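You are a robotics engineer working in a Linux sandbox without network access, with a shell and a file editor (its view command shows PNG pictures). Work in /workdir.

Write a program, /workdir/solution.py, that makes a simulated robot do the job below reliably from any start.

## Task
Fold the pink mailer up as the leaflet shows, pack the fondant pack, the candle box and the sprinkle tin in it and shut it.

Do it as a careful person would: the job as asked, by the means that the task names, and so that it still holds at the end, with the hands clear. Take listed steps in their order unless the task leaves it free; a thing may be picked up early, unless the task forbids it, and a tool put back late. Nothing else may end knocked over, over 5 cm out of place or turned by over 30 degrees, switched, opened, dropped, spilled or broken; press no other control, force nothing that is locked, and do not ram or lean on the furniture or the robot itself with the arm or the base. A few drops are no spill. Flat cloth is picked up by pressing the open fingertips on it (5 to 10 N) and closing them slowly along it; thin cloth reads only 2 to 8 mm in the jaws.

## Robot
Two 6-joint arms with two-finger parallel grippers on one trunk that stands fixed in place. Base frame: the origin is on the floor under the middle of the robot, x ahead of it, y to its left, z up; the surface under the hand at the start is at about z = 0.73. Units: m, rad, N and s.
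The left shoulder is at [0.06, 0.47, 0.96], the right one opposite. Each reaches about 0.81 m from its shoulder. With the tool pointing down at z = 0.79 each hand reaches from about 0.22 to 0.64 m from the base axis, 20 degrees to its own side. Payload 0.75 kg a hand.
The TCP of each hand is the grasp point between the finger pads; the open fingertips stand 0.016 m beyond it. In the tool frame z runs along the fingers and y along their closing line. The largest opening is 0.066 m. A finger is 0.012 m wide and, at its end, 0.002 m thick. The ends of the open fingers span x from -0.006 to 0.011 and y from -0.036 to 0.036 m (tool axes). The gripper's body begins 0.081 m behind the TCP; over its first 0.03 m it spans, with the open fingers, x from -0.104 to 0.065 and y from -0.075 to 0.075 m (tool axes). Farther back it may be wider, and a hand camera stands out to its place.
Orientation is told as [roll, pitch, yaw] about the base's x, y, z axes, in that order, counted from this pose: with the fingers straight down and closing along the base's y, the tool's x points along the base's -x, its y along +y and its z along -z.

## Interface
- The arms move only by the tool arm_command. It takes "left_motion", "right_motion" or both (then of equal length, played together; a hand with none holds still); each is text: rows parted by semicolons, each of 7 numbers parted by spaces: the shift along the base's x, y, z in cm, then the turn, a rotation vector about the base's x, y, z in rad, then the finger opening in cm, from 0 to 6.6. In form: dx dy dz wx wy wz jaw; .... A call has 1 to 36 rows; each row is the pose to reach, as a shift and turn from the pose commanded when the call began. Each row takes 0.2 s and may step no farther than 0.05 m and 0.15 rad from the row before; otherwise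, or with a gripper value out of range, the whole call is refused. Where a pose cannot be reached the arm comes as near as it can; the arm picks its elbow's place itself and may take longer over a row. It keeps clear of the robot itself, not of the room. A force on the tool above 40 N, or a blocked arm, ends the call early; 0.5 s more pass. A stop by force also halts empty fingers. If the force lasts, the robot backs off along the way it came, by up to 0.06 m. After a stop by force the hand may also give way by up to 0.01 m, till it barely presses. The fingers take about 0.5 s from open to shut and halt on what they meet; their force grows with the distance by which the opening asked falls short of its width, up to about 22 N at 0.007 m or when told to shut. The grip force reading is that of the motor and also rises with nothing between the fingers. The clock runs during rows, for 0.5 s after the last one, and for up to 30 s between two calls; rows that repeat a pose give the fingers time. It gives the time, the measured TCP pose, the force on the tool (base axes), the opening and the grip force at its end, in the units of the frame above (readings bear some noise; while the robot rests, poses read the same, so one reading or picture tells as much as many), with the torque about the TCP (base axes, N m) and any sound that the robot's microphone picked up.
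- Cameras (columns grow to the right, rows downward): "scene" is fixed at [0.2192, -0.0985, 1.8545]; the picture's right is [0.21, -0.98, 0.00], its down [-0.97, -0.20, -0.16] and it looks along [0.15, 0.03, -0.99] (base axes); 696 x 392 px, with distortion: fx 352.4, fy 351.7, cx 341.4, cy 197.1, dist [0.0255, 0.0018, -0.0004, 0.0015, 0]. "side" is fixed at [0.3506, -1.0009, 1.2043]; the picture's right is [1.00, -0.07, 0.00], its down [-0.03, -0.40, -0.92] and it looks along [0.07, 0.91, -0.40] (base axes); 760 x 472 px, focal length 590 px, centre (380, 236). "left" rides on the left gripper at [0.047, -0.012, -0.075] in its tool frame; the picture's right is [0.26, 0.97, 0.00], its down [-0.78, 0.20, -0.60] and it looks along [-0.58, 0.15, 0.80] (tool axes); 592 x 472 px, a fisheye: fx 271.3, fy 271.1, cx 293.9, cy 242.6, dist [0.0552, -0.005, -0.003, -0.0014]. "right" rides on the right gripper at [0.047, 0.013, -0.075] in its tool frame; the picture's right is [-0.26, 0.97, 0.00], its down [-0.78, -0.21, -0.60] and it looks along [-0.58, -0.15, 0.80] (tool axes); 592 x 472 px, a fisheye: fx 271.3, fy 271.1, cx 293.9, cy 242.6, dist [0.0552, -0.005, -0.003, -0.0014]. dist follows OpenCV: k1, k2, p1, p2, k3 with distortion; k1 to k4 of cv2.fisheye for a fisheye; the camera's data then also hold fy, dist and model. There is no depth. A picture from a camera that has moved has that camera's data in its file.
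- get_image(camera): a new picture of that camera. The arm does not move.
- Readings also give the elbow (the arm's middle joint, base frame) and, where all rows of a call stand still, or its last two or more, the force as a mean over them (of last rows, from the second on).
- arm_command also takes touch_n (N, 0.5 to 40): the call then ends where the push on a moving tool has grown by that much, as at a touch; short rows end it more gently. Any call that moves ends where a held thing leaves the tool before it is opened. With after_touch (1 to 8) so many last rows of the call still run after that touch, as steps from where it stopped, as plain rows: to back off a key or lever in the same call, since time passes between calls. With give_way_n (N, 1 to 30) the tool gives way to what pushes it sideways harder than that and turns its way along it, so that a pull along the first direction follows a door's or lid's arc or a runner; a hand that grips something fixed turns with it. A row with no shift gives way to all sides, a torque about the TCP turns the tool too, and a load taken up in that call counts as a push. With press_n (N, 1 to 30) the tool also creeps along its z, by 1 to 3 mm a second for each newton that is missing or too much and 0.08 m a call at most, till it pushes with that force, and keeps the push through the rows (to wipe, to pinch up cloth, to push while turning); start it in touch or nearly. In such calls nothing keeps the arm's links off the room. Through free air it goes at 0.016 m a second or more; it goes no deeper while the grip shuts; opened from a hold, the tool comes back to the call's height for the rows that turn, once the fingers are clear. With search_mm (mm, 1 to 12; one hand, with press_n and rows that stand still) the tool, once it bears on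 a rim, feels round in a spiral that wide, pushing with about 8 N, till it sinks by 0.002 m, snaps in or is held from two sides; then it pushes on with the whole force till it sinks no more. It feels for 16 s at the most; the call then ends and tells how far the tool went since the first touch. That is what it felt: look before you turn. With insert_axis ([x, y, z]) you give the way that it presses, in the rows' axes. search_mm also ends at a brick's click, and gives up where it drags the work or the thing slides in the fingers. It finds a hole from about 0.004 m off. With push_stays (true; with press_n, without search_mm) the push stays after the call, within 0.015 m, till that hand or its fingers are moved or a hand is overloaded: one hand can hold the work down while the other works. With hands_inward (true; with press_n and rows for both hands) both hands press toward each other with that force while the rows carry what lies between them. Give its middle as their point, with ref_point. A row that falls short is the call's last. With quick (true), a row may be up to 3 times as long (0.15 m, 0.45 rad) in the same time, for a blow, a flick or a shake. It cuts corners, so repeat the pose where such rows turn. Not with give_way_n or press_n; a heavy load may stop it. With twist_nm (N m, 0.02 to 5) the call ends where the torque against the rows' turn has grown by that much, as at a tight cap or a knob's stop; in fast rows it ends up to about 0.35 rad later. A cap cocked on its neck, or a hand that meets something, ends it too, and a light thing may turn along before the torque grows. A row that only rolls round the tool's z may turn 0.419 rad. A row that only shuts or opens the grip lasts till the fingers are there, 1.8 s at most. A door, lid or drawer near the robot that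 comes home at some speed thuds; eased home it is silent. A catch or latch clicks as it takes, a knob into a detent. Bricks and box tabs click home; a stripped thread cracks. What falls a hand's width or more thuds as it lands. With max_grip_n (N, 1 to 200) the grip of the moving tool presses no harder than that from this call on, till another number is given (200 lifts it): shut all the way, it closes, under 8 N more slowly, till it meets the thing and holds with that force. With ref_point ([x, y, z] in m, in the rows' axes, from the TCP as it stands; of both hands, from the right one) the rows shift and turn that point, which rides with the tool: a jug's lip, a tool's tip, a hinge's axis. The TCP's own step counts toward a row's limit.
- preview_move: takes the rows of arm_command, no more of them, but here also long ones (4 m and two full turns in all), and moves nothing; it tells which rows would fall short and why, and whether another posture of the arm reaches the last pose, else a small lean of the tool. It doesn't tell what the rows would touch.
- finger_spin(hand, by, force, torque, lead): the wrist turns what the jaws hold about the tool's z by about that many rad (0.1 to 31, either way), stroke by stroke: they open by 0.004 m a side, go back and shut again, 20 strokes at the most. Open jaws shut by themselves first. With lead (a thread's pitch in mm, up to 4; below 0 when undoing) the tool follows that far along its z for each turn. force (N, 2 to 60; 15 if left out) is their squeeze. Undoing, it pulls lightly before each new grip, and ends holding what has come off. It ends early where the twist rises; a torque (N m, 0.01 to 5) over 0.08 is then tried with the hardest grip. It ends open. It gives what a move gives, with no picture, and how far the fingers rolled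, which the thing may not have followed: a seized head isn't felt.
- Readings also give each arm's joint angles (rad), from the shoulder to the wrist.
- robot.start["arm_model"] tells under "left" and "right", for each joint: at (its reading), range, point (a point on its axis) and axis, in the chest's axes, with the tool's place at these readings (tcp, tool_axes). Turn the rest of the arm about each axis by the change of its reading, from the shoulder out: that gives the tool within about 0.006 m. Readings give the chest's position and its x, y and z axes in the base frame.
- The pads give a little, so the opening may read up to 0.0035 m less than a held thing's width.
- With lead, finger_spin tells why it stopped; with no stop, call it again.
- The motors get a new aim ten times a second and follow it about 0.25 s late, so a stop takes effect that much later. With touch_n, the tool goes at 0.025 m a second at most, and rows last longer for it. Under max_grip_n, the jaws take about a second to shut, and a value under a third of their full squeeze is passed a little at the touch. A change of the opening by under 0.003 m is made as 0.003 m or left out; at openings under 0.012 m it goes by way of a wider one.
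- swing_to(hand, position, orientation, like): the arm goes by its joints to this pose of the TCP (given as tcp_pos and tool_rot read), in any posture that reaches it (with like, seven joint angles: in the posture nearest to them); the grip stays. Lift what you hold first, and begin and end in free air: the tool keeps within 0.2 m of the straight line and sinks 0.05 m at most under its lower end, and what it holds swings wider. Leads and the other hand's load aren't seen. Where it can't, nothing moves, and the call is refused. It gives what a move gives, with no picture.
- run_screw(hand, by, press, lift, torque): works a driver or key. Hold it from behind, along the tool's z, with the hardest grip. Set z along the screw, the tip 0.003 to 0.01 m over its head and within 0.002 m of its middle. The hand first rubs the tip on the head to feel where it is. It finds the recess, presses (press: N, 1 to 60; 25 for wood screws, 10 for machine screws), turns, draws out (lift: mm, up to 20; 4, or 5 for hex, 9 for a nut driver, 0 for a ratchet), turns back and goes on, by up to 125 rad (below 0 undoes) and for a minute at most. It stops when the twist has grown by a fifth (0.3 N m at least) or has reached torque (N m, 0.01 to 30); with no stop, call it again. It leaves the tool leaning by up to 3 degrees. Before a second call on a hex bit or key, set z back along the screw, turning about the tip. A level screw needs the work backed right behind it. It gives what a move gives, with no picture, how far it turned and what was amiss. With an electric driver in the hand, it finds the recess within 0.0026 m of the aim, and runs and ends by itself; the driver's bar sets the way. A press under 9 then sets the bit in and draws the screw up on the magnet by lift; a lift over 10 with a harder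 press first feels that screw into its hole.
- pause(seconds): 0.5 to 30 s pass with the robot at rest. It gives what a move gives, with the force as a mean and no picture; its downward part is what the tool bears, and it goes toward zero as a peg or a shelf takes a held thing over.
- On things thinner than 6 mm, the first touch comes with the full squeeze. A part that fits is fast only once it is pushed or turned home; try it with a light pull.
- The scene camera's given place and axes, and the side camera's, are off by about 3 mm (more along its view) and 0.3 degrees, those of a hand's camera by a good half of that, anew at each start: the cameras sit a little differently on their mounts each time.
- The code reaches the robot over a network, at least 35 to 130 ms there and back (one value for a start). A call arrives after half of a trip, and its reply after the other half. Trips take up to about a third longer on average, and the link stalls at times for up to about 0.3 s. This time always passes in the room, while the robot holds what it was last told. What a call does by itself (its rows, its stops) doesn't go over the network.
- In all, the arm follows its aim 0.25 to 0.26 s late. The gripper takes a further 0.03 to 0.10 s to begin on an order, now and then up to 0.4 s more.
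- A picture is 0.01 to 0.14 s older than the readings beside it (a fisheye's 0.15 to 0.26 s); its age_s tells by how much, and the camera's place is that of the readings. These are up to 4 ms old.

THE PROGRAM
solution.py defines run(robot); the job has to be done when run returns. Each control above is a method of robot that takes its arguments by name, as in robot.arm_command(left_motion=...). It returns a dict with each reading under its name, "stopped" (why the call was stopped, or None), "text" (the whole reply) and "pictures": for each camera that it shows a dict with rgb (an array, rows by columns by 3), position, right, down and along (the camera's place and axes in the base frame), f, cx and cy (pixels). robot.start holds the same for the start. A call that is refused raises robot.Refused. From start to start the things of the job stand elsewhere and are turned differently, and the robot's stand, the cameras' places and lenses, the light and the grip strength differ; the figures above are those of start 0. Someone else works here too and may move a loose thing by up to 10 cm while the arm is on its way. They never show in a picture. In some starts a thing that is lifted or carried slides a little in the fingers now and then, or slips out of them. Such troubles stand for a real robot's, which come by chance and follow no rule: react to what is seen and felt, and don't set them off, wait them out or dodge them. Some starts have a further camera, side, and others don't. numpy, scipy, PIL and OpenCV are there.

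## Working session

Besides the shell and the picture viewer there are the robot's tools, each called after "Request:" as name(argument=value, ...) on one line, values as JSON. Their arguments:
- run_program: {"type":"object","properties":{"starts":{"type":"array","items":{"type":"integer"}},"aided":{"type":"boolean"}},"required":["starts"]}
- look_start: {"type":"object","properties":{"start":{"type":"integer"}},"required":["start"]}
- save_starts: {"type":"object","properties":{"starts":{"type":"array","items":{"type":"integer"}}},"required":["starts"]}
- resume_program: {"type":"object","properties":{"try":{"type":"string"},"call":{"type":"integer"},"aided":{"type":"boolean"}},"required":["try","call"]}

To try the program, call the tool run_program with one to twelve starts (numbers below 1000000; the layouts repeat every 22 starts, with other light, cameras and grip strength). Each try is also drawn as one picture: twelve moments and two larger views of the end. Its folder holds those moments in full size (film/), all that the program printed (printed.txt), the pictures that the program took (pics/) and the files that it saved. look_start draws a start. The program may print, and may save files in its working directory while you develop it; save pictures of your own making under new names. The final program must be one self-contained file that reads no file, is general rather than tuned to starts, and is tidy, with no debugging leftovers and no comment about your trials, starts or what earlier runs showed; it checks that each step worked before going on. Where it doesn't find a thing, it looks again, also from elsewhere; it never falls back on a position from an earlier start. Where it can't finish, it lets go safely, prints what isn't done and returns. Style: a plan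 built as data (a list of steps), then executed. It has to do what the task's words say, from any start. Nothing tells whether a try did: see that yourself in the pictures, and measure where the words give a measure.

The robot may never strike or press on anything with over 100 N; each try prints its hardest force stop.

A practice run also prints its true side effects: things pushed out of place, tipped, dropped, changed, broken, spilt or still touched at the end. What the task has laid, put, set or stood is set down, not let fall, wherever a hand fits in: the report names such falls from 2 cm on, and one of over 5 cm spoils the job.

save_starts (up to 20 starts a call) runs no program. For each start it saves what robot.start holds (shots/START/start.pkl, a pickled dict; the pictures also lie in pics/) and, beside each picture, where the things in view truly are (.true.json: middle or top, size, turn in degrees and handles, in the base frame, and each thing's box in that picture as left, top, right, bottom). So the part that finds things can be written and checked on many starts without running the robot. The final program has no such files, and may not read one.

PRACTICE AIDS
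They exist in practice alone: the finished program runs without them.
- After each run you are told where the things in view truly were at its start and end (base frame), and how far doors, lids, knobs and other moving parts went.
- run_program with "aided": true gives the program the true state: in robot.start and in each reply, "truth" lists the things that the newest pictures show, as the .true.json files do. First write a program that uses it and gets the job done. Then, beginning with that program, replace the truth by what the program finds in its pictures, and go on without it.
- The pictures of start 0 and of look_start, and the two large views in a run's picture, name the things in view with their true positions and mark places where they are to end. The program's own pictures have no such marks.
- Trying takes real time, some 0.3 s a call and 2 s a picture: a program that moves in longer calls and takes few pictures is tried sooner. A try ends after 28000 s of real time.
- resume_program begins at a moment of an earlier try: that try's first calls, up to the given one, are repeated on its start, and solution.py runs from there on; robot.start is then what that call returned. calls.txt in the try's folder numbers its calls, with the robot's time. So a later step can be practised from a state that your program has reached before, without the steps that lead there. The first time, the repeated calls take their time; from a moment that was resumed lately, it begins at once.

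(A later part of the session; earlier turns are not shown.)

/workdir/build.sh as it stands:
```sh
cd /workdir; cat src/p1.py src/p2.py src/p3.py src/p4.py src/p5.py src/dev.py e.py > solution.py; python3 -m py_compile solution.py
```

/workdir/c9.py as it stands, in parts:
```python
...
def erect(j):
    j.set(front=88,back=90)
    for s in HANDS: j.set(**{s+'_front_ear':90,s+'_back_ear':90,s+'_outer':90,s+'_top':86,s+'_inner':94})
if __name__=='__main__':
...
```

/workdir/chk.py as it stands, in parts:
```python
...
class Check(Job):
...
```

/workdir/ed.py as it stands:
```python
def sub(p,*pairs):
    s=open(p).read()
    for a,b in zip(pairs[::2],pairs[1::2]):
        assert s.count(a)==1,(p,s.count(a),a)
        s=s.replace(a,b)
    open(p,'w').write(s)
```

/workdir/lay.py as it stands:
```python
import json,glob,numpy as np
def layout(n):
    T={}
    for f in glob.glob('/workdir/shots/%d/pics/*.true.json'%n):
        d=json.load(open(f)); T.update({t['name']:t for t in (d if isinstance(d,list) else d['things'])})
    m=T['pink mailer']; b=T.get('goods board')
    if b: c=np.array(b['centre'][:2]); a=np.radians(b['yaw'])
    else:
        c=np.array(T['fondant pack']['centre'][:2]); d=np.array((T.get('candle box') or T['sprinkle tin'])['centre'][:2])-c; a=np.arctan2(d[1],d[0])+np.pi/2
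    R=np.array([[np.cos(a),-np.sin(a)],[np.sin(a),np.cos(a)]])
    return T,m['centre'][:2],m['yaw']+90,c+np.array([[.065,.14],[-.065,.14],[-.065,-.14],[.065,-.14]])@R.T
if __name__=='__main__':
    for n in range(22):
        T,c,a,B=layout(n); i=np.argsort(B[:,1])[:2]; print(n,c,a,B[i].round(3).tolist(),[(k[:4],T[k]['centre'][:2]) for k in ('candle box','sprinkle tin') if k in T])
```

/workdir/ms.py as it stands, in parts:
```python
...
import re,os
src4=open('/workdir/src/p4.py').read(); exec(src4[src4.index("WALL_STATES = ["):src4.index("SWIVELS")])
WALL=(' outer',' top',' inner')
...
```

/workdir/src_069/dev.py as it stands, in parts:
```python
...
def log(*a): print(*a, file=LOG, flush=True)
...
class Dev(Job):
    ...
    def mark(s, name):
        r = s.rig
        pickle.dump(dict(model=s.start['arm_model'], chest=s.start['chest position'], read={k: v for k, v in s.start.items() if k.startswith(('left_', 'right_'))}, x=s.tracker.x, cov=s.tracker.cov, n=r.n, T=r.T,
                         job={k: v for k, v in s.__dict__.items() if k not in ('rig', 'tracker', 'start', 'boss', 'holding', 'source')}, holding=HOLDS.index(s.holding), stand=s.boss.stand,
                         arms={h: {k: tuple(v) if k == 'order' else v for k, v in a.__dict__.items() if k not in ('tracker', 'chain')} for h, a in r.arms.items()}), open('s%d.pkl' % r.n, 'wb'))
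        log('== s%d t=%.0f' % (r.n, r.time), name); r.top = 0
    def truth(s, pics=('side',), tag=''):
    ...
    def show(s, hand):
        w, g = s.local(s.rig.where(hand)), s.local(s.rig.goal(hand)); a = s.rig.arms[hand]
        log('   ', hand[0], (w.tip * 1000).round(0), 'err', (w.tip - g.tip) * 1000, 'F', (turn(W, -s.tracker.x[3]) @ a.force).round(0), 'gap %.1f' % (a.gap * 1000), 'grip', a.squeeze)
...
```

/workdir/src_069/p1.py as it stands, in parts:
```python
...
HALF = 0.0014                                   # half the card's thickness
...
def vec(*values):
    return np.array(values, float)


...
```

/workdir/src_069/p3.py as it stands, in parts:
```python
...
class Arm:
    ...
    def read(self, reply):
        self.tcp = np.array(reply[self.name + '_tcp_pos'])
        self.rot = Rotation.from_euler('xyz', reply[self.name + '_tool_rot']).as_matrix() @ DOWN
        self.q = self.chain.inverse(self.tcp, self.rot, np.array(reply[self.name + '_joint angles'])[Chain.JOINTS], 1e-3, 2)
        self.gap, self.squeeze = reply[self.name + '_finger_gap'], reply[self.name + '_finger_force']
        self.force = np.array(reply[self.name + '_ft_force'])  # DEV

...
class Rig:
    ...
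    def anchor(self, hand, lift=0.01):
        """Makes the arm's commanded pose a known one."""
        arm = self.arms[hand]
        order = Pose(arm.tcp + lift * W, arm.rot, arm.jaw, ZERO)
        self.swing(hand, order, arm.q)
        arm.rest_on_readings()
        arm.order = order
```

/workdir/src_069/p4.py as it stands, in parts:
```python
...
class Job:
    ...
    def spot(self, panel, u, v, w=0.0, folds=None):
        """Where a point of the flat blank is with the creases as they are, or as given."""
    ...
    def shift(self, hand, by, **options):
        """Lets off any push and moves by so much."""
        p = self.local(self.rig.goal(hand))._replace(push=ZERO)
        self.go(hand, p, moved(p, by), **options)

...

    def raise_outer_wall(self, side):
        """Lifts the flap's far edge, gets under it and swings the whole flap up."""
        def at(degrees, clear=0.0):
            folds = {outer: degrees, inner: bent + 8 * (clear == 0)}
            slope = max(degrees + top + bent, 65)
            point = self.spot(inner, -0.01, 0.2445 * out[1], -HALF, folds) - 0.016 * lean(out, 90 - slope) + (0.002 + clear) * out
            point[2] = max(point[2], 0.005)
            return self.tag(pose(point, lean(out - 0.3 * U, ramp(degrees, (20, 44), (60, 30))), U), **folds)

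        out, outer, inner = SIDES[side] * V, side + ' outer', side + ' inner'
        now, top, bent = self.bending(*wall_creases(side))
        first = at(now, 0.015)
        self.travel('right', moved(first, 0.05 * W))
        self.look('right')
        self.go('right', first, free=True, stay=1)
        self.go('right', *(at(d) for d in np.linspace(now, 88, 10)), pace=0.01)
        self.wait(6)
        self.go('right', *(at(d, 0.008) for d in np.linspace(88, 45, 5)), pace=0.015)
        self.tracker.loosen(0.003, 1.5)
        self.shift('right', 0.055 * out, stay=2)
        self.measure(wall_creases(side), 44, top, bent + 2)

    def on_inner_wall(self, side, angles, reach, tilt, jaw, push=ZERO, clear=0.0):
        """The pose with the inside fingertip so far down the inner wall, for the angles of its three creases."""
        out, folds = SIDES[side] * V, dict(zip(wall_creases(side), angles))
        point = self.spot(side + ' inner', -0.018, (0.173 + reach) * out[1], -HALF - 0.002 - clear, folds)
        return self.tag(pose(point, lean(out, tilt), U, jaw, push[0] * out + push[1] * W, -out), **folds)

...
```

```bash
cd /workdir && cat chk.py; cat c3.py
```

```text
"""design checker: ideal execution with clearance checks.  from chk import *; j=Check(cx,cy,a); j.step(); j.report()"""
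import pickle,types,sys,os
from scipy.spatial import cKDTree
for f in ('p1','p2','p3','p4','p5'): exec(compile(open('/workdir/src/%s.py'%f).read(),f,'exec'))
np.set_printoptions(precision=2,suppress=True,linewidth=200)
def _box(x,y,z,d=0.008):
    g=[np.linspace(a,b,max(2,int(abs(b-a)/d)+1)) for a,b in (x,y,z)]; P=np.stack(np.meshgrid(*g,indexing='ij'),-1); m=np.ones(P.shape[:3],bool); m[1:-1,1:-1,1:-1]=0; return P[m]
PARTS={'rail':_box((-.03,.03),(-.075,.075),(-.111,-.081)),'d405':_box((-.104,-.03),(-.025,.025),(-.13,-.081)),'eye':_box((.03,.065),(-.03,.03),(-.10,-.062)),'wrist':_box((-.03,.03),(-.04,.04),(-.22,-.111))}
def cloud(gap):
    P=[];L=[]
    for s in (1,-1):
        for d in np.arange(0,0.098,0.004):
            e=min(d,.06); t=.002+e*.38
            q=[(x,s*(gap/2+y),.016-d) for x in np.linspace(-.001-min(d*.14+max(0,d-.04)*.5,.025),.0085+e*.31,3+int(d/.008)) for y in (0,t)]; P+=q; L+=['tip' if d<.025 else 'finger']*len(q)
    for k,v in PARTS.items(): P+=list(v); L+=[k]*len(v)
    return np.array(P),np.array(L)
CL={}
TAGS={}
class Stub:
    def __init__(s): s.start=pickle.load(open('/workdir/shots/0/start.pkl','rb'))
class CRig(Rig):
    def call(s,*a,**k): return {'text':'','stopped':None}
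    def where(s,h): return s.goal(h)
    def view(s,c): return None
    def travel(s,h,goal):
        arm=s.arms[h]; q=arm.chain.posture(goal.tip-goal.rot@TIP,goal.rot); f=sys._getframe()
        while f.f_code.co_name in ('travel','park'): f=f.f_back
        if q is not None and os.environ.get('T'):
            r=Room(s,h,max(arm.jaw,goal.jaw)); c=r.clearances(arm.aim)*1000,r.clearances(q)*1000; N=BLANK.names+['plate','table','far','sl','sr']+['good']*len(s.obstacles)+['mate']
            if min(map(min,c))<16: print('      travel %s:%d %s from %.0f %s to %.0f %s'%(f.f_code.co_name,f.f_lineno,h[0],c[0].min(),N[c[0].argmin()],c[1].min(),N[c[1].argmin()]))
        Rig.travel(s,h,goal)
    def anchor(s,*a): pass
    def swing(s,h,o,like): s.arms[h].q=s.arms[h].aim
    def move(s,hand,goals,pace=0.04,stay=0,free=False,**o):
        arm=s.arms[hand]; last=s.goal(hand); f=sys._getframe()
        while f.f_code.co_name in ('move','go','travel','shift','<lambda>','let_go','park'): f=f.f_back
        key='%s:%d %s'%(f.f_code.co_name,f.f_lineno,hand[0]); x=s.tracker.x; self_x=x.copy()
        for g in goals:
            sh,an=apart(last,g); n=math.ceil(max(sh/.015,an/.2,.5)); x0=x.copy(); tag=TAGS.get(id(g.tip),(None,{}))[1]
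            for k,p in enumerate(between(last,g,n)):
                for nm,d in tag.items(): i=BLANK.index[nm]; x[i]=x0[i]+(d*DEG-x0[i])*(k+1)/n
                q0=arm.aim; arm.next_order(p); arm.q=arm.aim; arm.gap=arm.jaw; s.job.examine(key,hand,p,tag,abs(arm.aim-q0).max())
            last=g
        return ''
class Check(Job):
    def __init__(s,cx,cy,a,**ang):
        Job.__init__(s,Stub()); s.rig.__class__=CRig; s.rig.job=s; s.quick=False; s.tracker.x[[0,1,3]]=cx,cy,a*DEG; s.bad={}; s.set(**ang)
        for h,arm in s.rig.arms.items(): p=PARKED[h]; arm.q=arm.aim=arm.chain.posture(p.tip-p.rot@TIP,p.rot)
    def set(s,**ang):
        for k,d in ang.items(): s.tracker.expect(k.replace('_',' '),d,1)
    def tag(s,p,**folds): p=p._replace(tip=p.tip.copy()); TAGS[id(p.tip)]=(p,{k.replace('_',' '):v for k,v in folds.items()}); return p
    def placed(s,p,place=None):
        q=Job.placed(s,p,place)
        if id(p.tip) in TAGS: TAGS[id(q.tip)]=(q,TAGS[id(p.tip)][1])
        return q
    def look(s,*c): return Fit(50,0)
    def find_mailer(s,*a): pass
    def find_goods(s,*n): s.note_obstacles()
    def sight(s,view,name): return s.goods[name]
    def has_load(s): return True
    def shows_in_box(s,name,camera):
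        if camera!='scene': v,rest=s.free_spot(GOODS[name]); s.packed[name]=v-.023,v+.023,rest+.017; s.note_obstacles()
        return name in s.packed
    def carry(s,place):
        s.quick,q=True,s.quick; Job.carry(s,place); s.quick=q
    def measure(s,panels,*state):
        for p,d in zip(panels,state): s.tracker.expect(p,d,1)
        if os.environ.get('S'): s.surround()
        return vec(*state)
    def wait(s,t): s.rig.clicks+=2
    def pts(s,h):
        arm=s.rig.arms[h]; k=round(arm.jaw*200)
        if k not in CL: CL[k]=cloud(k/200)
        p,R,J,_=arm.chain.joints(arm.aim); return CL[k][0]@R.T+p,CL[k][1],np.linspace(J[2],J[4],14),J
    def examine(s,key,h,p,tag,dq):
        b=s.bad.setdefault(key,{}); at=(' @%d'%list(tag.values())[0]) if tag else ''
        def note(k,v):
            if v<b.get(k,(9e9,))[0]: b[k]=(v,at)
        arm=s.rig.arms[h]; q=arm.aim; P,L,F,J=s.pts(h); r=np.linalg.norm(J[4]-J[1]); e=np.linalg.norm(s.rig.goal(h).tip-p.tip)
        if r>.595 or e>1e-3: note('REACH',-(r+e)*1000)
        m=np.minimum(q-arm.chain.limits[:,0],arm.chain.limits[:,1]-q)
        if m.min()<.1: note('LIMIT%d'%m.argmin(),m.min()/DEG)
        if abs(q[4])<.25: note('q5',abs(q[4])/DEG)
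        d=np.linalg.norm(np.maximum(np.c_[P[:,0]-.18,np.abs(P[:,2]-.803)-.03],0),axis=1)
        if d.min()<.012: note('plate-'+L[d.argmin()],d.min()*1000)
        body=(L!='tip')&(L!='finger'); d=P[body,2].min()-TABLE
        if d<.012: note('table',d*1000)
        for nm,(gx,gy,ga) in s.goods.items():
            if nm in s.packed: continue
            pl=block(vec(gx,gy,TABLE),(GOODS[nm].length/2,GOODS[nm].width/2,.025),ga); d=(P@pl[:,:3].T-pl[:,3]).max(1)
            if d.min()<.012 and not key.startswith(('pick','pack','set_down')) or d.min()<.002 and L[d.argmin()]!='tip': note(nm[:4]+'/'+L[d.argmin()],d.min()*1000)
        if s.board is not None and not key.startswith('pick'):
            pl=block(vec(*s.board[:2],TABLE),BOARD,s.board[2]); d=(P@pl[:,:3].T-pl[:,3]).max(1)
            if d.min()<.008: note('board/'+L[d.argmin()],d.min()*1000)
        if s.quick: return
        P2,L2,F2,_=s.pts(other(h)); T=cKDTree(P); d,i=T.query(P2,distance_upper_bound=.02)
        if d.min()<.015: note('hands %s-%s'%(L[i[d.argmin()]],L2[d.argmin()]),d.min()*1000)
        d=min(T.query(F2)[0].min(),cKDTree(P2).query(F)[0].min())-.035
        if d<.015: note('forearm',d*1000)
        rots,shifts,_=BLANK.place(s.tracker.x); PP=np.vstack([P,F]); LL=np.r_[L,['forearm']*len(F)]; pad=(LL=='forearm')*.035
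        for nm,pl,R,t in zip(BLANK.names,BLANK.planes,rots,shifts):
            d=(((PP-t)@R)@pl[:,:3].T-pl[:,3]).max(1)-pad; flat=abs(R[2,2])>.99 and t[2]<.74
            d[(LL=='tip')&(flat or any(nm==k or k in nm or (k=='back' and nm in('lid','tuck')) or k[:5] in('left ','right') and k.split()[1] in('inner','outer') and nm.split()[-1] in('inner','outer','top') for k in tag))]=1
            if d.min()<(.02 if LL[d.argmin()]=="forearm" else .006): note('%s/%s'%(nm,LL[d.argmin()]),d.min()*1000)
    def report(s):
        for k,b in s.bad.items():
            if b: print('  ',k,'; '.join('%s %.0f%s'%(n,v,at) for n,(v,at) in b.items()))
        s.bad={}
"""whole plan on a layout, ideal execution"""
from chk import *
import lay,time,os
def make(n):
    T,c,a,B=lay.layout(n); j=Check(*c,a)
    for g in GOODS:
        if g in T: j.goods[g]=vec(*T[g]['centre'][:2],T[g].get('yaw',0)*DEG)
    j.board=vec(*B.mean(0),math.atan2(*(B[0]-B[1])[::-1])); j.note_obstacles()
    def sight(v,g,top): return j.placed(pose(ZERO,W,U)).tip
    j.tracker.sight=sight
    return j
if __name__=='__main__':
  for n in map(int,sys.argv[2:]):
    j=make(n); j.quick=sys.argv[1]=='q'; f=Foreman(j); print('#',n,j.place*(1,1,1/DEG),list(k[:4] for k in j.goods)); st=None
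    for step in PLAN[1:int(os.environ.get('N',99))]:
        if step.arguments and step.work is Job.pack and step.arguments[0] not in j.goods: continue
        try: f.do(step)
        except Failed as e: print('  FAILED',step.name,e)
        if str(f.stand)!=st: st=str(f.stand); print(' >',f.stand[0],(f.stand[1]*(1000,1000,1/DEG)).round(),'gap %.0f'%(1000*f.gap_to_board(j.place)))
        j.report()
```

```bash
cd /workdir && cat > c11.py <<'E'
"""clearances of the raise stroke for a few lines of attack"""
import chk
from chk import *
import inspect,textwrap
src=open('/workdir/src/p4.py').read(); i=src.index('    def raise_outer_wall'); body=textwrap.dedent(src[i:src.index('    def on_inner_wall')])
for u,ln,eye in ((-.01,.3,0),(.002,.3,0),(.002,.3,.3),(0,.15,0),(0.003,.45,0)):
  b=body.replace('-0.01, 0.2445','%g, 0.2445'%u).replace('out - 0.3 * U','out - %g * U'%ln).replace(', U), **folds',', U + %g * out), **folds'%eye); ns={}; exec(b,vars(chk),ns)
  for side,place,ang in (('right',(.4,-.28,35),dict(back=88)),('left',(.36,-.21,193),dict(back=90,right_outer=90,right_top=86,right_inner=94))):
    for lid in (0,10):
      j=Check(*place,front=88,lid=lid,**ang,**{side+'_back_ear':90,side+'_front_ear':95,side+'_inner':14}); ns['raise_outer_wall'](j,side)
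      d=min(min(min(v[0] for k,v in b_.items() if any(w in k for w in ('wing','lid','tuck','REACH','LIMIT','plate'))) if any(any(w in k for w in ('wing','lid','tuck','REACH','LIMIT','plate')) for k in b_) else 99 for b_ in [bb]) for bb in j.bad.values())
      print(u,ln,eye,side,lid,[('%s %.0f%s'%(n,v,at)) for bb in j.bad.values() for n,(v,at) in bb.items() if 'inner' not in n])
E
sed 's/else .006): note/else .03 if nm.split()[-1] in ("wing","lid","tuck") else .006): note/' chk.py > chk2.py; sed -i 's/import chk$/import chk2 as chk/; s/from chk import/from chk2 import/' c11.py; OMP_NUM_THREADS=1 python3 c11.py 2>&1 | cut -c1-220
```

```text
-0.01 0.3 0 right 0 ['tuck/eye 26 @88', 'lid/eye 26 @88', 'tuck/eye 26 @88']
-0.01 0.3 0 right 10 ['tuck/eye 15 @88', 'lid/eye 28 @88', 'tuck/eye 23 @88']
-0.01 0.3 0 left 0 ['lid/eye 26 @88', 'tuck/eye 18 @88', 'tuck/eye 24 @88']
-0.01 0.3 0 left 10 ['tuck/rail 23 @88', 'lid/eye 27 @88', 'tuck/eye 14 @88', 'tuck/eye 22 @88', 'tuck/rail 23 @88']
0.002 0.3 0 right 0 ['lid/eye 26 @88', 'tuck/eye 15 @88', 'right wing/eye 30 @88', 'lid/eye 29 @88', 'tuck/eye 24 @88']
0.002 0.3 0 right 10 ['right wing/finger 26 @88', 'tuck/rail 20 @78', 'lid/finger 26 @88', 'tuck/eye 14 @88', 'lid/finger 26 @88', 'tuck/rail 20 @88', 'right wing/finger 27 @88']
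0.002 0.3 0 left 0 ['lid/eye 25 @88', 'tuck/eye 15 @88', 'left wing/eye 29 @88', 'lid/eye 29 @88', 'tuck/eye 24 @88']
0.002 0.3 0 left 10 ['left wing/finger 20 @88', 'tuck/rail 11 @88', 'lid/finger 19 @88', 'lid/finger 19 @88', 'tuck/rail 11 @88', 'left wing/finger 21 @88']
0.002 0.3 0.3 right 0 ['lid/eye 26 @88', 'tuck/eye 25 @88', 'right wing/eye 27 @88', 'lid/eye 30 @88']
0.002 0.3 0.3 right 10 ['right wing/finger 22 @88', 'tuck/rail 5 @88', 'lid/finger 21 @88', 'lid/finger 21 @88', 'tuck/rail 11 @88', 'right wing/finger 22 @88']
0.002 0.3 0.3 left 0 ['tuck/rail 26 @88', 'lid/eye 27 @88', 'tuck/eye 25 @88', 'left wing/eye 27 @88', 'lid/eye 28 @88', 'tuck/rail 26 @88']
0.002 0.3 0.3 left 10 ['left wing/finger 17 @88', 'tuck/rail 4 @88', 'lid/finger 14 @88', 'lid/finger 18 @88', 'tuck/rail 10 @88', 'left wing/finger 18 @88']
0 0.15 0 right 0 ['LIMIT1 3 @0', 'LIMIT1 5 @0', 'lid/eye 25 @88', 'tuck/eye 15 @88', 'right wing/eye 26 @88', 'lid/eye 27 @88', 'tuck/eye 23 @88', 'right wing/eye 30 @88']
0 0.15 0 right 10 ['LIMIT1 3 @0', 'LIMIT1 5 @0', 'right wing/finger 24 @88', 'tuck/rail 16 @88', 'lid/finger 23 @88', 'tuck/eye 14 @88', 'lid/finger 23 @88', 'tuck/rail 16 @88', 'right wing/finger 25 @88']
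0 0.15 0 left 0 ['lid/eye 25 @88', 'tuck/eye 14 @88', 'left wing/eye 26 @88', 'lid/eye 27 @88', 'tuck/eye 23 @88', 'left wing/eye 30 @88']
0 0.15 0 left 10 ['left wing/finger 18 @88', 'tuck/rail 7 @88', 'lid/finger 17 @88', 'lid/finger 17 @88', 'tuck/rail 9 @88', 'left wing/finger 20 @88']
0.003 0.45 0 right 0 ['tuck/eye 19 @88', 'lid/eye 27 @88', 'tuck/eye 24 @88']
0.003 0.45 0 right 10 ['tuck/rail 26 @78', 'lid/finger 29 @78', 'right wing/finger 29 @88', 'tuck/eye 13 @88', 'lid/eye 28 @88', 'lid/finger 28 @88', 'tuck/eye 21 @88', 'right wing/finger 29 @88', 'tuck/rail 25 @88']
0.003 0.45 0 left 0 ['tuck/eye 15 @88', 'lid/eye 27 @88', 'tuck/eye 23 @88']
0.003 0.45 0 left 10 ['left wing/finger 23 @88', 'tuck/rail 16 @88', 'lid/finger 22 @88', 'tuck/eye 12 @88', 'lid/finger 21 @88', 'tuck/rail 16 @88', 'left wing/finger 24 @88']
```

```bash
cd /workdir && cat > e.py <<'E'
STATE = '069_start139/s339.pkl'
def script(j):
    j.said = {}
    try: j.raise_outer_wall('left'); log('raised')
    except Failed as e:
        log('stuck', e); j.truth(('right', 'side', 'scene')); j.show('right'); j.mark('stuck')
E
bash build.sh
```

```text
(no output)
```

Request:
resume_program(try="069_start139", call=339, aided=true)

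```text
start 139: the program ran to its end; ended at 740 s after 7 calls; force stops 0; side effects: kit box right roll is still touched; kit box left inner is still touched; picture: runs/070_start139/film.png
truly, at the start (base frame, m): pink mailer middle [0.306, -0.347, 0.731], turned -146.0 degrees; fondant pack middle [0.413, 0.142, 0.746], turned -50.0 degrees; pink mailer inside top [0.309, -0.351, 0.733], turned -146.0 degrees; candle box middle [0.476, 0.206, 0.746], turned -41.0 degrees; sprinkle tin middle [0.35, 0.078, 0.746], turned -45.0 degrees; pink mailer left outer wall middle [0.414, -0.274, 0.731], turned to -0.0 degrees (shut 90.0, open 0.0); pink mailer left back ear middle [0.456, -0.359, 0.731], turned to 0.0 degrees (shut 90.0, open 0.0); pink mailer left wall top middle [0.447, -0.251, 0.731], turned to 0.0 degrees (shut 90.0, open 0.0); pink mailer left inner wall middle [0.479, -0.229, 0.731], turned to 0.0 degrees (shut 90.0, open 0.0); pink mailer back wall middle [0.36, -0.426, 0.731], turned to -0.0 degrees (shut 90.0, open 0.0); pink mailer left front ear middle [0.349, -0.204, 0.731], turned to -0.0 degrees (shut 90.0, open 0.0); pink mailer left lid wing middle [0.503, -0.442, 0.731], turned to 0.0 degrees (shut 90.0, open 0.0); pink mailer front wall middle [0.253, -0.269, 0.731], turned to 0.0 degrees (shut 90.0, open 0.0); goods board middle [0.413, 0.142, 0.734], turned -45.0 degrees; pink mailer lid middle [0.413, -0.504, 0.731], turned to -0.0 degrees (shut 90.0, open 0.0); pink mailer right back ear middle [0.263, -0.491, 0.731], turned to -0.0 degrees (shut 90.0, open 0.0)
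truly, at the end (base frame, m): pink mailer middle [0.367, -0.205, 0.736], turned 106.0 degrees; fondant pack middle [0.413, 0.142, 0.746], turned -50.0 degrees; pink mailer inside top [0.363, -0.206, 0.737], turned 106.0 degrees; candle box middle [0.476, 0.206, 0.746], turned -41.0 degrees; sprinkle tin middle [0.35, 0.078, 0.746], turned -45.0 degrees; pink mailer right wall top middle [0.342, -0.116, 0.804], turned to 93.5 degrees (shut 90.0, open 0.0); pink mailer left inner wall middle [0.406, -0.342, 0.837], turned to 31.6 degrees (shut 90.0, open 0.0); pink mailer right front ear middle [0.375, -0.108, 0.768], turned to 90.9 degrees (shut 90.0, open 0.0); pink mailer right outer wall middle [0.341, -0.114, 0.768], turned to 90.3 degrees (shut 90.0, open 0.0); pink mailer right inner wall middle [0.343, -0.121, 0.768], turned to 85.9 degrees (shut 90.0, open 0.0); pink mailer right back ear middle [0.311, -0.126, 0.767], turned to 90.9 degrees (shut 90.0, open 0.0); pink mailer left wall top middle [0.406, -0.342, 0.798], turned to 10.8 degrees (shut 90.0, open 0.0); pink mailer left lid wing middle [0.342, -0.319, 0.871], turned to 1.4 degrees (shut 90.0, open 0.0); pink mailer right lid wing middle [0.282, -0.109, 0.861], turned to 0.0 degrees (shut 90.0, open 0.0); pink mailer left outer wall middle [0.399, -0.318, 0.768], turned to 47.0 degrees (shut 90.0, open 0.0); pink mailer front wall middle [0.425, -0.187, 0.772], turned to 88.0 degrees (shut 90.0, open 0.0)
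truly, parts that move: pink mailer left outer wall turns from 90 (shut) to 0 (open) degrees: -0 at the start, -0.2 to 47 on the way, 47 at the end; pink mailer left back ear turns from 90 (shut) to 0 (open) degrees: 0 at the start, -4.4 to 150.8 on the way, 89.4 at the end; pink mailer left wall top turns from 90 (shut) to 0 (open) degrees: 0 at the start, -0.3 to 14.5 on the way, 10.8 at the end; pink mailer left inner wall turns from 90 (shut) to 0 (open) degrees: 0 at the start, -0.1 to 34.1 on the way, 31.6 at the end; pink mailer back wall turns from 90 (shut) to 0 (open) degrees: -0 at the start, -0 to 137.6 on the way, 89.5 at the end; pink mailer left front ear turns from 90 (shut) to 0 (open) degrees: -0 at the start, -11.5 to 164.1 on the way, 97.7 at the end; pink mailer left lid wing turns from 90 (shut) to 0 (open) degrees: 0 at the start, -1.2 to 1.4 on the way, 1.4 at the end; pink mailer front wall turns from 90 (shut) to 0 (open) degrees: 0 at the start, 0 to 141.9 on the way, 88 at the end
```

```bash
cd /workdir; cat runs/070_start139/log.txt | cut -c1-200; ls runs/070_start139/pics runs/070_start139/*.pkl; python3 - <<'E'
import cv2,glob,numpy as np
f=sorted(glob.glob('/workdir/runs/070_start139/pics/*right.png'))[-1]
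i=cv2.rotate(cv2.imread(f),cv2.ROTATE_180)[120:440,100:480]
cv2.imwrite('/workdir/v/a.png',cv2.resize((255*(i/255.)**.7).astype(np.uint8),None,fx=2.4,fy=2.4,interpolation=cv2.INTER_CUBIC))
E
```

```text
   TEXT 343 stopped in row 30 (right hand): the arm was blocked; the commanded pose is now the measured one
stuck the right arm stopped short (stopped in row 30 (right hand): the arm was blocked; the commanded pose is now the measured one)
   TRUE (0.367 -0.205 196 tilt 3) front=88 lo=47 lt=11 li=32 rfe=91 rbe=91 ro=90 rt=94 ri=86
    r [-18. 144. 136.] err [0. 0. 0.] F [ 2.  1. -1.] gap 0.0 grip 26.1
== s346 t=740 stuck
== s346 t=740 end
runs/070_start139/s346.pkl
runs/070_start139/trace.pkl
runs/070_start139/views.pkl

runs/070_start139/pics:
387_side.json
387_side.png
389_right.json
389_right.png
392_right.json
392_right.png
393_side.json
393_side.png
394_scene.json
394_scene.png
```

View /workdir/v/a.png

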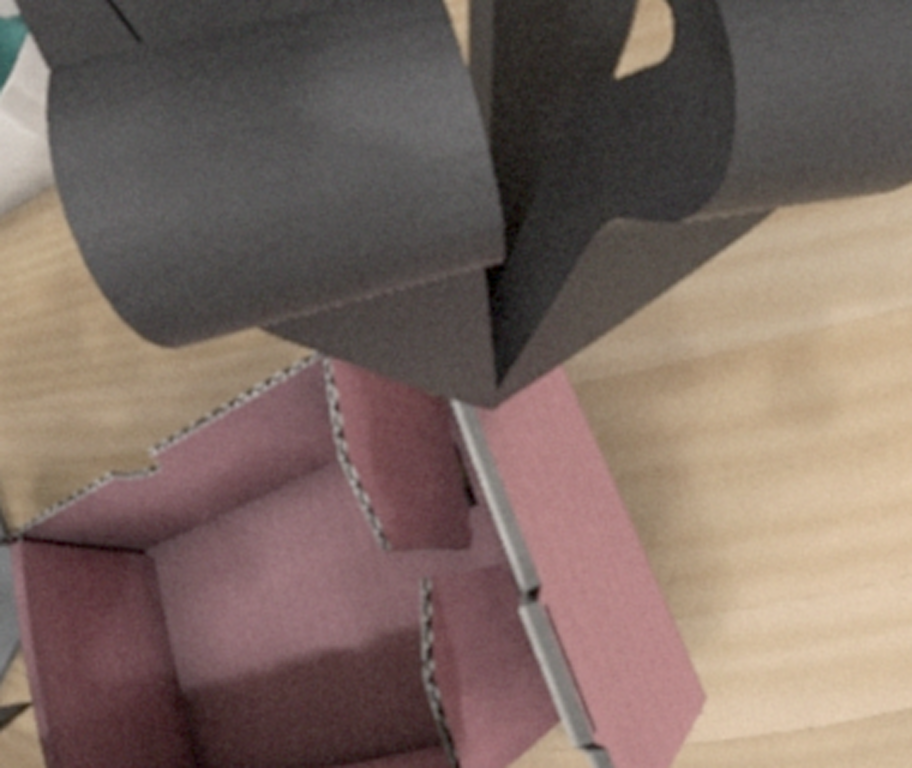

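```bash
cd /workdir && python3 - <<'E'
from ed import sub
sub('src/p4.py','self.spot(inner, -0.01, 0.2445 * out[1], -HALF, folds)','self.spot(inner, 0.002, 0.2445 * out[1], -HALF, folds)',
'"""Lifts the flap\'s far edge, gets under it and swings the whole flap up."""','"""Gets under the flap\'s far edge, midway between its tabs, and swings the whole flap up."""')
E
cat > e.py <<'E'
STATE = '069_start139/s339.pkl'
def script(j):
    j.said = {}; j.rig.verbose = True
    try: j.raise_outer_wall('left'); log('raised'); j.truth()
    except Failed as e:
        log('stuck', e); j.truth(('right', 'side', 'scene')); j.show('right'); j.mark('stuck')
E
bash build.sh
```

```text
(no output)
```

Request:
resume_program(try="069_start139", call=339, aided=true)

```text
start 139: the program ran to its end; ended at 740 s after 7 calls; force stops 0; side effects: kit box right roll is still touched; kit box left inner is still touched; picture: runs/071_start139/film.png
truly, at the start (base frame, m): pink mailer middle [0.306, -0.347, 0.731], turned -146.0 degrees; fondant pack middle [0.413, 0.142, 0.746], turned -50.0 degrees; pink mailer inside top [0.309, -0.351, 0.733], turned -146.0 degrees; candle box middle [0.476, 0.206, 0.746], turned -41.0 degrees; sprinkle tin middle [0.35, 0.078, 0.746], turned -45.0 degrees; pink mailer left outer wall middle [0.414, -0.274, 0.731], turned to -0.0 degrees (shut 90.0, open 0.0); pink mailer left back ear middle [0.456, -0.359, 0.731], turned to 0.0 degrees (shut 90.0, open 0.0); pink mailer left wall top middle [0.447, -0.251, 0.731], turned to 0.0 degrees (shut 90.0, open 0.0); pink mailer left inner wall middle [0.479, -0.229, 0.731], turned to 0.0 degrees (shut 90.0, open 0.0); pink mailer back wall middle [0.36, -0.426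, 0.731], turned to -0.0 degrees (shut 90.0, open 0.0); pink mailer left front ear middle [0.349, -0.204, 0.731], turned to -0.0 degrees (shut 90.0, open 0.0); pink mailer left lid wing middle [0.503, -0.442, 0.731], turned to 0.0 degrees (shut 90.0, open 0.0); pink mailer front wall middle [0.253, -0.269, 0.731], turned to 0.0 degrees (shut 90.0, open 0.0); goods board middle [0.413, 0.142, 0.734], turned -45.0 degrees; pink mailer lid middle [0.413, -0.504, 0.731], turned to -0.0 degrees (shut 90.0, open 0.0); pink mailer right back ear middle [0.263, -0.491, 0.731], turned to -0.0 degrees (shut 90.0, open 0.0)
truly, at the end (base frame, m): pink mailer middle [0.367, -0.205, 0.736], turned 105.0 degrees; fondant pack middle [0.413, 0.142, 0.746], turned -50.0 degrees; pink mailer inside top [0.363, -0.206, 0.737], turned 105.0 degrees; candle box middle [0.476, 0.206, 0.746], turned -41.0 degrees; sprinkle tin middle [0.35, 0.078, 0.746], turned -45.0 degrees; pink mailer right wall top middle [0.342, -0.116, 0.804], turned to 93.4 degrees (shut 90.0, open 0.0); pink mailer left inner wall middle [0.405, -0.342, 0.838], turned to 30.1 degrees (shut 90.0, open 0.0); pink mailer right front ear middle [0.375, -0.108, 0.768], turned to 90.9 degrees (shut 90.0, open 0.0); pink mailer right outer wall middle [0.342, -0.114, 0.768], turned to 90.3 degrees (shut 90.0, open 0.0); pink mailer right inner wall middle [0.344, -0.121, 0.768], turned to 86.0 degrees (shut 90.0, open 0.0); pink mailer right back ear middle [0.311, -0.126, 0.767], turned to 90.9 degrees (shut 90.0, open 0.0); pink mailer left lid wing middle [0.341, -0.319, 0.87], turned to 1.5 degrees (shut 90.0, open 0.0); pink mailer left wall top middle [0.404, -0.341, 0.799], turned to 9.9 degrees (shut 90.0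, open 0.0); pink mailer right lid wing middle [0.282, -0.109, 0.861], turned to 0.0 degrees (shut 90.0, open 0.0); pink mailer left outer wall middle [0.398, -0.317, 0.768], turned to 48.3 degrees (shut 90.0, open 0.0); pink mailer front wall middle [0.425, -0.187, 0.772], turned to 88.0 degrees (shut 90.0, open 0.0)
truly, parts that move: pink mailer left outer wall turns from 90 (shut) to 0 (open) degrees: -0 at the start, -0 to 48.3 on the way, 48.3 at the end; pink mailer left back ear turns from 90 (shut) to 0 (open) degrees: 0 at the start, 0 to 0 on the way, 0 at the end; pink mailer left wall top turns from 90 (shut) to 0 (open) degrees: 0 at the start, 0 to 10.1 on the way, 9.9 at the end; pink mailer left inner wall turns from 90 (shut) to 0 (open) degrees: 0 at the start, 0 to 30.4 on the way, 30.1 at the end; pink mailer back wall turns from 90 (shut) to 0 (open) degrees: -0 at the start, -0 to 89.5 on the way, 89.5 at the end; pink mailer left front ear turns from 90 (shut) to 0 (open) degrees: -0 at the start, -0 to -0 on the way, -0 at the end; pink mailer left lid wing turns from 90 (shut) to 0 (open) degrees: 0 at the start, 0 to 1.7 on the way, 1.5 at the end; pink mailer front wall turns from 90 (shut) to 0 (open) degrees: 0 at the start, 0 to 88 on the way, 88 at the end
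```

```bash
cd /workdir; cat runs/071_start139/log.txt | cut -c1-200
```

```text
   TEXT 343 stopped in row 30 (right hand): the arm was blocked; the commanded pose is now the measured one
stuck the right arm stopped short (stopped in row 30 (right hand): the arm was blocked; the commanded pose is now the measured one)
   TRUE (0.367 -0.205 195 tilt 3) front=88 lo=48 lt=10 li=30 rfe=91 rbe=91 ro=90 rt=93 ri=86
    r [ -5. 144. 135.] err [0. 0. 0.] F [ 0.  1. -1.] gap 0.0 grip 26.1
== s346 t=740 stuck
== s346 t=740 end
```

```bash
cd /workdir && cat > e.py <<'E'
STATE = '069_start139/s339.pkl'
def script(j):
    j.said = {}; j.rig.verbose = True; j.split = 1
    t = j.truth
    def truth(pics=('side',), tag=''):
        t(('side', 'right'), ''); T = j.rig.T; log('      ', j.rig.n, [round(T['left ' + k]['now'], 1) for k in ('outer wall', 'wall top', 'inner wall')])
    j.truth = truth
    try: j.raise_outer_wall('left'); log('raised'); j.truth()
    except Failed as e:
        log('stuck', e); j.truth(); j.show('right'); j.mark('stuck')
E
bash build.sh
```

```text
(no output)
```

Request:
resume_program(try="069_start139", call=339, aided=true)

```text
start 139: the program ran to its end; ended at 747 s after 33 calls; force stops 0; side effects: kit box right roll is still touched; kit box left inner is still touched; picture: runs/072_start139/film.png
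truly, at the start (base frame, m): pink mailer middle [0.306, -0.347, 0.731], turned -146.0 degrees; fondant pack middle [0.413, 0.142, 0.746], turned -50.0 degrees; pink mailer inside top [0.309, -0.351, 0.733], turned -146.0 degrees; candle box middle [0.476, 0.206, 0.746], turned -41.0 degrees; sprinkle tin middle [0.35, 0.078, 0.746], turned -45.0 degrees; pink mailer left outer wall middle [0.414, -0.274, 0.731], turned to -0.0 degrees (shut 90.0, open 0.0); pink mailer left back ear middle [0.456, -0.359, 0.731], turned to 0.0 degrees (shut 90.0, open 0.0); pink mailer left wall top middle [0.447, -0.251, 0.731], turned to 0.0 degrees (shut 90.0, open 0.0); pink mailer left inner wall middle [0.479, -0.229, 0.731], turned to 0.0 degrees (shut 90.0, open 0.0); pink mailer back wall middle [0.36, -0.426, 0.731], turned to -0.0 degrees (shut 90.0, open 0.0); pink mailer left front ear middle [0.349, -0.204, 0.731], turned to -0.0 degrees (shut 90.0, open 0.0); pink mailer left lid wing middle [0.503, -0.442, 0.731], turned to 0.0 degrees (shut 90.0, open 0.0); pink mailer front wall middle [0.253, -0.269, 0.731], turned to 0.0 degrees (shut 90.0, open 0.0); goods board middle [0.413, 0.142, 0.734], turned -45.0 degrees; pink mailer lid middle [0.413, -0.504, 0.731], turned to -0.0 degrees (shut 90.0, open 0.0); pink mailer right back ear middle [0.263, -0.491, 0.731], turned to -0.0 degrees (shut 90.0, open 0.0)
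truly, at the end (base frame, m): pink mailer middle [0.367, -0.205, 0.735], turned 106.0 degrees; fondant pack middle [0.413, 0.142, 0.746], turned -50.0 degrees; pink mailer inside top [0.363, -0.206, 0.737], turned 106.0 degrees; candle box middle [0.476, 0.206, 0.746], turned -41.0 degrees; sprinkle tin middle [0.35, 0.078, 0.746], turned -45.0 degrees; pink mailer right wall top middle [0.342, -0.116, 0.804], turned to 93.5 degrees (shut 90.0, open 0.0); pink mailer left inner wall middle [0.405, -0.342, 0.837], turned to 30.6 degrees (shut 90.0, open 0.0); pink mailer right front ear middle [0.375, -0.108, 0.768], turned to 90.8 degrees (shut 90.0, open 0.0); pink mailer right outer wall middle [0.342, -0.114, 0.768], turned to 90.3 degrees (shut 90.0, open 0.0); pink mailer right inner wall middle [0.344, -0.121, 0.768], turned to 85.9 degrees (shut 90.0, open 0.0); pink mailer right back ear middle [0.311, -0.126, 0.767], turned to 90.8 degrees (shut 90.0, open 0.0); pink mailer left lid wing middle [0.342, -0.319, 0.87], turned to 1.5 degrees (shut 90.0, open 0.0); pink mailer left wall top middle [0.405, -0.341, 0.799], turned to 10.1 degrees (shut 90.0, open 0.0); pink mailer right lid wing middle [0.283, -0.109, 0.861], turned to 0.0 degrees (shut 90.0, open 0.0); pink mailer left outer wall middle [0.398, -0.317, 0.768], turned to 47.9 degrees (shut 90.0, open 0.0); pink mailer front wall middle [0.425, -0.187, 0.772], turned to 88.0 degrees (shut 90.0, open 0.0)
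truly, parts that move: pink mailer left outer wall turns from 90 (shut) to 0 (open) degrees: -0 at the start, -0 to 47.9 on the way, 47.9 at the end; pink mailer left back ear turns from 90 (shut) to 0 (open) degrees: 0 at the start, 0 to 0 on the way, 0 at the end; pink mailer left wall top turns from 90 (shut) to 0 (open) degrees: 0 at the start, 0 to 10.7 on the way, 10.1 at the end; pink mailer left inner wall turns from 90 (shut) to 0 (open) degrees: 0 at the start, 0 to 31.5 on the way, 30.6 at the end; pink mailer back wall turns from 90 (shut) to 0 (open) degrees: -0 at the start, -0 to 89.5 on the way, 89.5 at the end; pink mailer left front ear turns from 90 (shut) to 0 (open) degrees: -0 at the start, -0 to -0 on the way, -0 at the end; pink mailer left lid wing turns from 90 (shut) to 0 (open) degrees: 0 at the start, 0 to 1.6 on the way, 1.5 at the end; pink mailer front wall turns from 90 (shut) to 0 (open) degrees: 0 at the start, 0 to 88 on the way, 88 at the end
```

```bash
cd /workdir; grep -v TRUE runs/072_start139/log.txt | cut -c1-200; python3 pk.py 072_start139 339 400
```

```text
    r [  0. 240.  15.] err [-1.8  5.1  0.5] F [-8.  8. -6.] gap 0.0 grip 25.2
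       345 [-0.0, 0.9, 16.8]
    r [ -0. 232.  40.] err [-2.   4.   0.6] F [-8.  6. -7.] gap 0.0 grip 25.1
       348 [4.7, 5.2, 23.3]
    r [  0. 220.  62.] err [-1.9  3.1  0.6] F [-9.  4. -6.] gap 0.0 grip 25.0
       351 [11.8, 7.7, 26.6]
    r [  0. 205.  83.] err [-1.7  3.   0.9] F [-8.  5. -6.] gap 0.0 grip 25.4
       354 [18.7, 10.1, 30.4]
    r [  0. 187. 102.] err [-2.   2.4  1.5] F [-9.  4. -4.] gap 0.0 grip 25.1
       357 [28.5, 10.7, 31.5]
    r [  1. 166. 117.] err [-1.3  2.3  2. ] F [-9.  4. -3.] gap 0.0 grip 24.5
       360 [39.7, 10.5, 31.0]
    r [  1. 149. 126.] err [-1.   6.   0.8] F [-10.   5.   0.] gap 0.0 grip 25.0
       363 [47.9, 10.2, 30.5]
    r [ -1. 145. 133.] err [-2.8 23.6  1.2] F [-8. 14. -1.] gap 0.0 grip 24.8
       366 [47.9, 10.2, 30.5]
    r [ -5. 143. 136.] err [-7.  43.6  2.2] F [-6. 22.  3.] gap 0.0 grip 25.3
       369 [47.9, 10.2, 30.7]
   TEXT 370 stopped in row 3 (right hand): the arm was blocked; the commanded pose is now the measured one
stuck the right arm stopped short (stopped in row 3 (right hand): the arm was blocked; the commanded pose is now the measured one)
       372 [47.9, 10.1, 30.6]
    r [ -6. 144. 135.] err [0. 0. 0.] F [-0.  1.  1.] gap 0.0 grip 26.3
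^^^^^^^^^^^^^^^^^^^^^^^^^^^^^^^^^^^^^^^^^^^^^^^^^^^^^^^^^^^^^^^^^^^^^^^^^^^^^^^^^^^^^^
                     job={k: v for k, v in s.__dict__.items() if k not in ('rig', 'tracker', 'start', 'boss', 'holding', 'source')}, holding=HOLDS.index(s.holding), stand=s.boss.stand,
                     ^^^^^^^^^^^^^^^^^^^^^^^^^^^^^^^^^^^^^^^^^^^^^^^^^^^^^^^^^^^^^^^^^^^^^^^^^^^^^^^^^^^^^^^^^^^^^^^^^^^^^^^^^^^^^^^^^^^^^^^^^^^^^^^^^^^^^^^^^^^^^^^^^^^^^^^^^^^^^^^^^^^
                     arms={h: {k: tuple(v) if k == 'order' else v for k, v in a.__dict__.items() if k not in ('tracker', 'chain')} for h, a in r.arms.items()}), open('s%d.pkl' % r.n, 'wb'))
                     ^^^^^^^^^^^^^^^^^^^^^^^^^^^^^^^^^^^^^^^^^^^^^^^^^^^^^^^^^^^^^^^^^^^^^^^^^^^^^^^^^^^^^^^^^^^^^^^^^^^^^^^^^^^^^^^^^^^^^^^^^^^^^^^^^^^^^^^^^^^^^^^^^^^^^^^^^^^^^^^^^^^^^^^^
AttributeError: Can't get local object 'script.<locals>.truth'

339si 341ri 344si 345ri 347si 348ri 350si 351ri 353si 354ri 356si 357ri 359si 360ri 362si 363ri 365si 366ri 368si 369ri 371si 372ri
```

```bash
cd /workdir && python3 pk.py 072_start139 4 1.5 345:140,170,440,440 348 354 357 360 363 366 369
```

```text
(no output)
```

View /workdir/v/a.png

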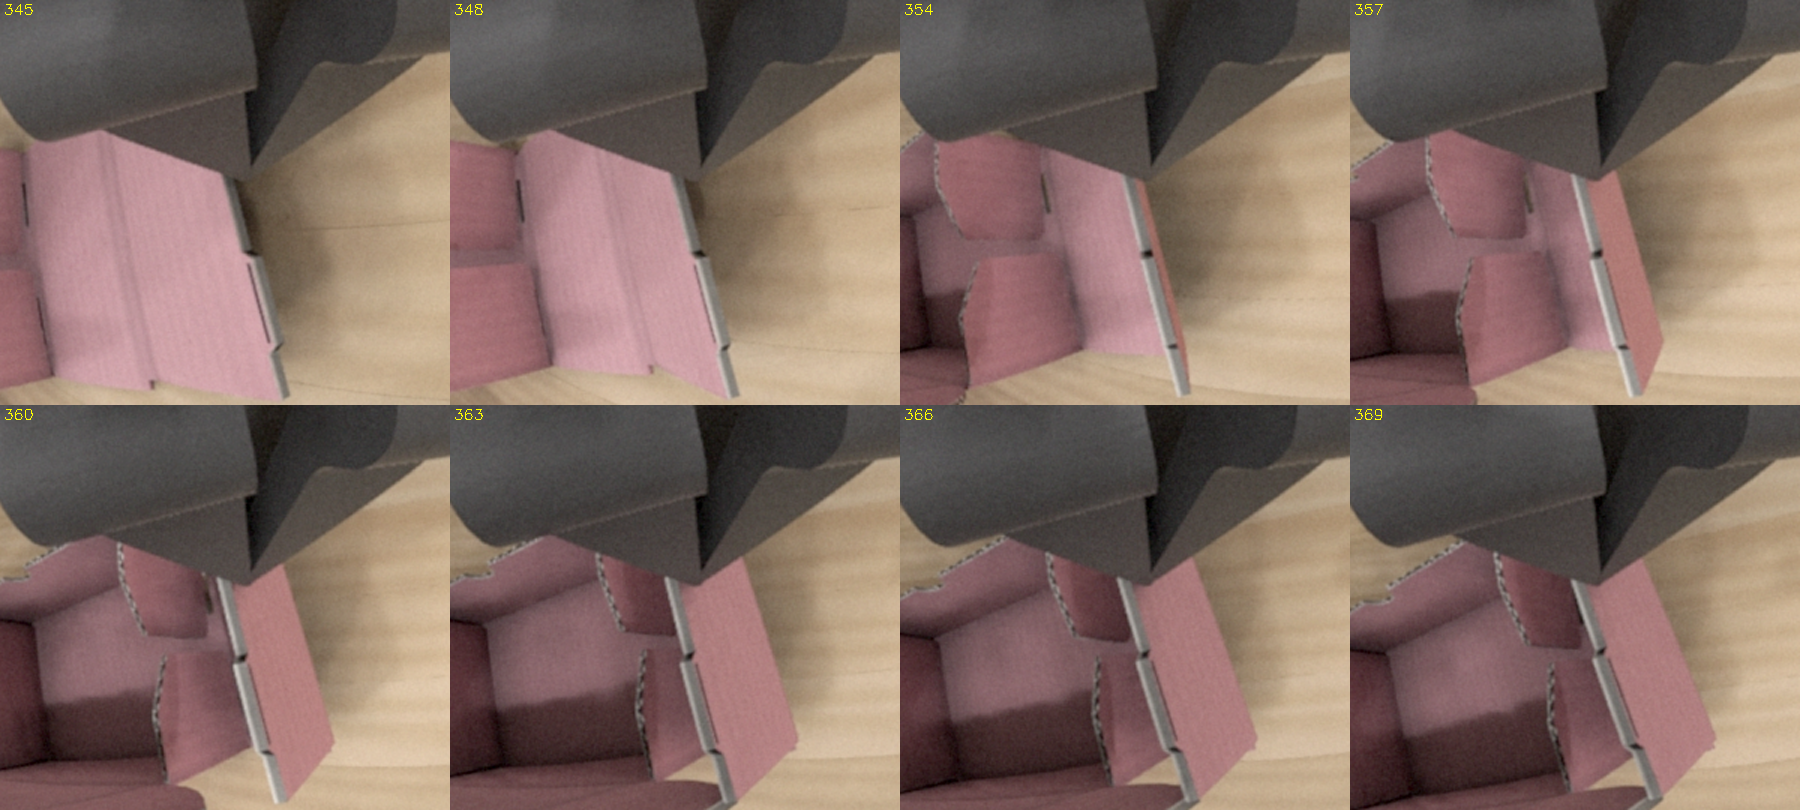

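```bash
cd /workdir && cat > e.py <<'E'
STATE = '069_start139/s339.pkl'
def state(j, what):
    j.truth(('side', 'right'), ''); T = j.rig.T; m = T['pink mailer']
    log(what, j.rig.n, [round(T[k]['now'], 1) for k in ('left outer wall', 'left wall top', 'left inner wall', 'left front ear', 'left back ear', 'front wall', 'back wall') if k in T], np.array(m['centre']) * 1000, m['yaw'], m['tilt']); j.show('right')
def script(j):
    j.said = {}
    try: j.raise_outer_wall('left'); log('raised'); j.truth()
    except Failed as e:
        state(j, 'stuck')
        j.rig.anchor('right', 0.004); state(j, 'anchored')
        for k in range(3):
            j.shift('right', vec(0, 0.008, -0.007), stay=2); state(j, 'back')
        j.shift('right', vec(0, 0.015, 0), stay=2); state(j, 'out')
        j.shift('right', vec(0, 0.015, 0), stay=2); state(j, 'out')
E
bash build.sh
```

```text
(no output)
```

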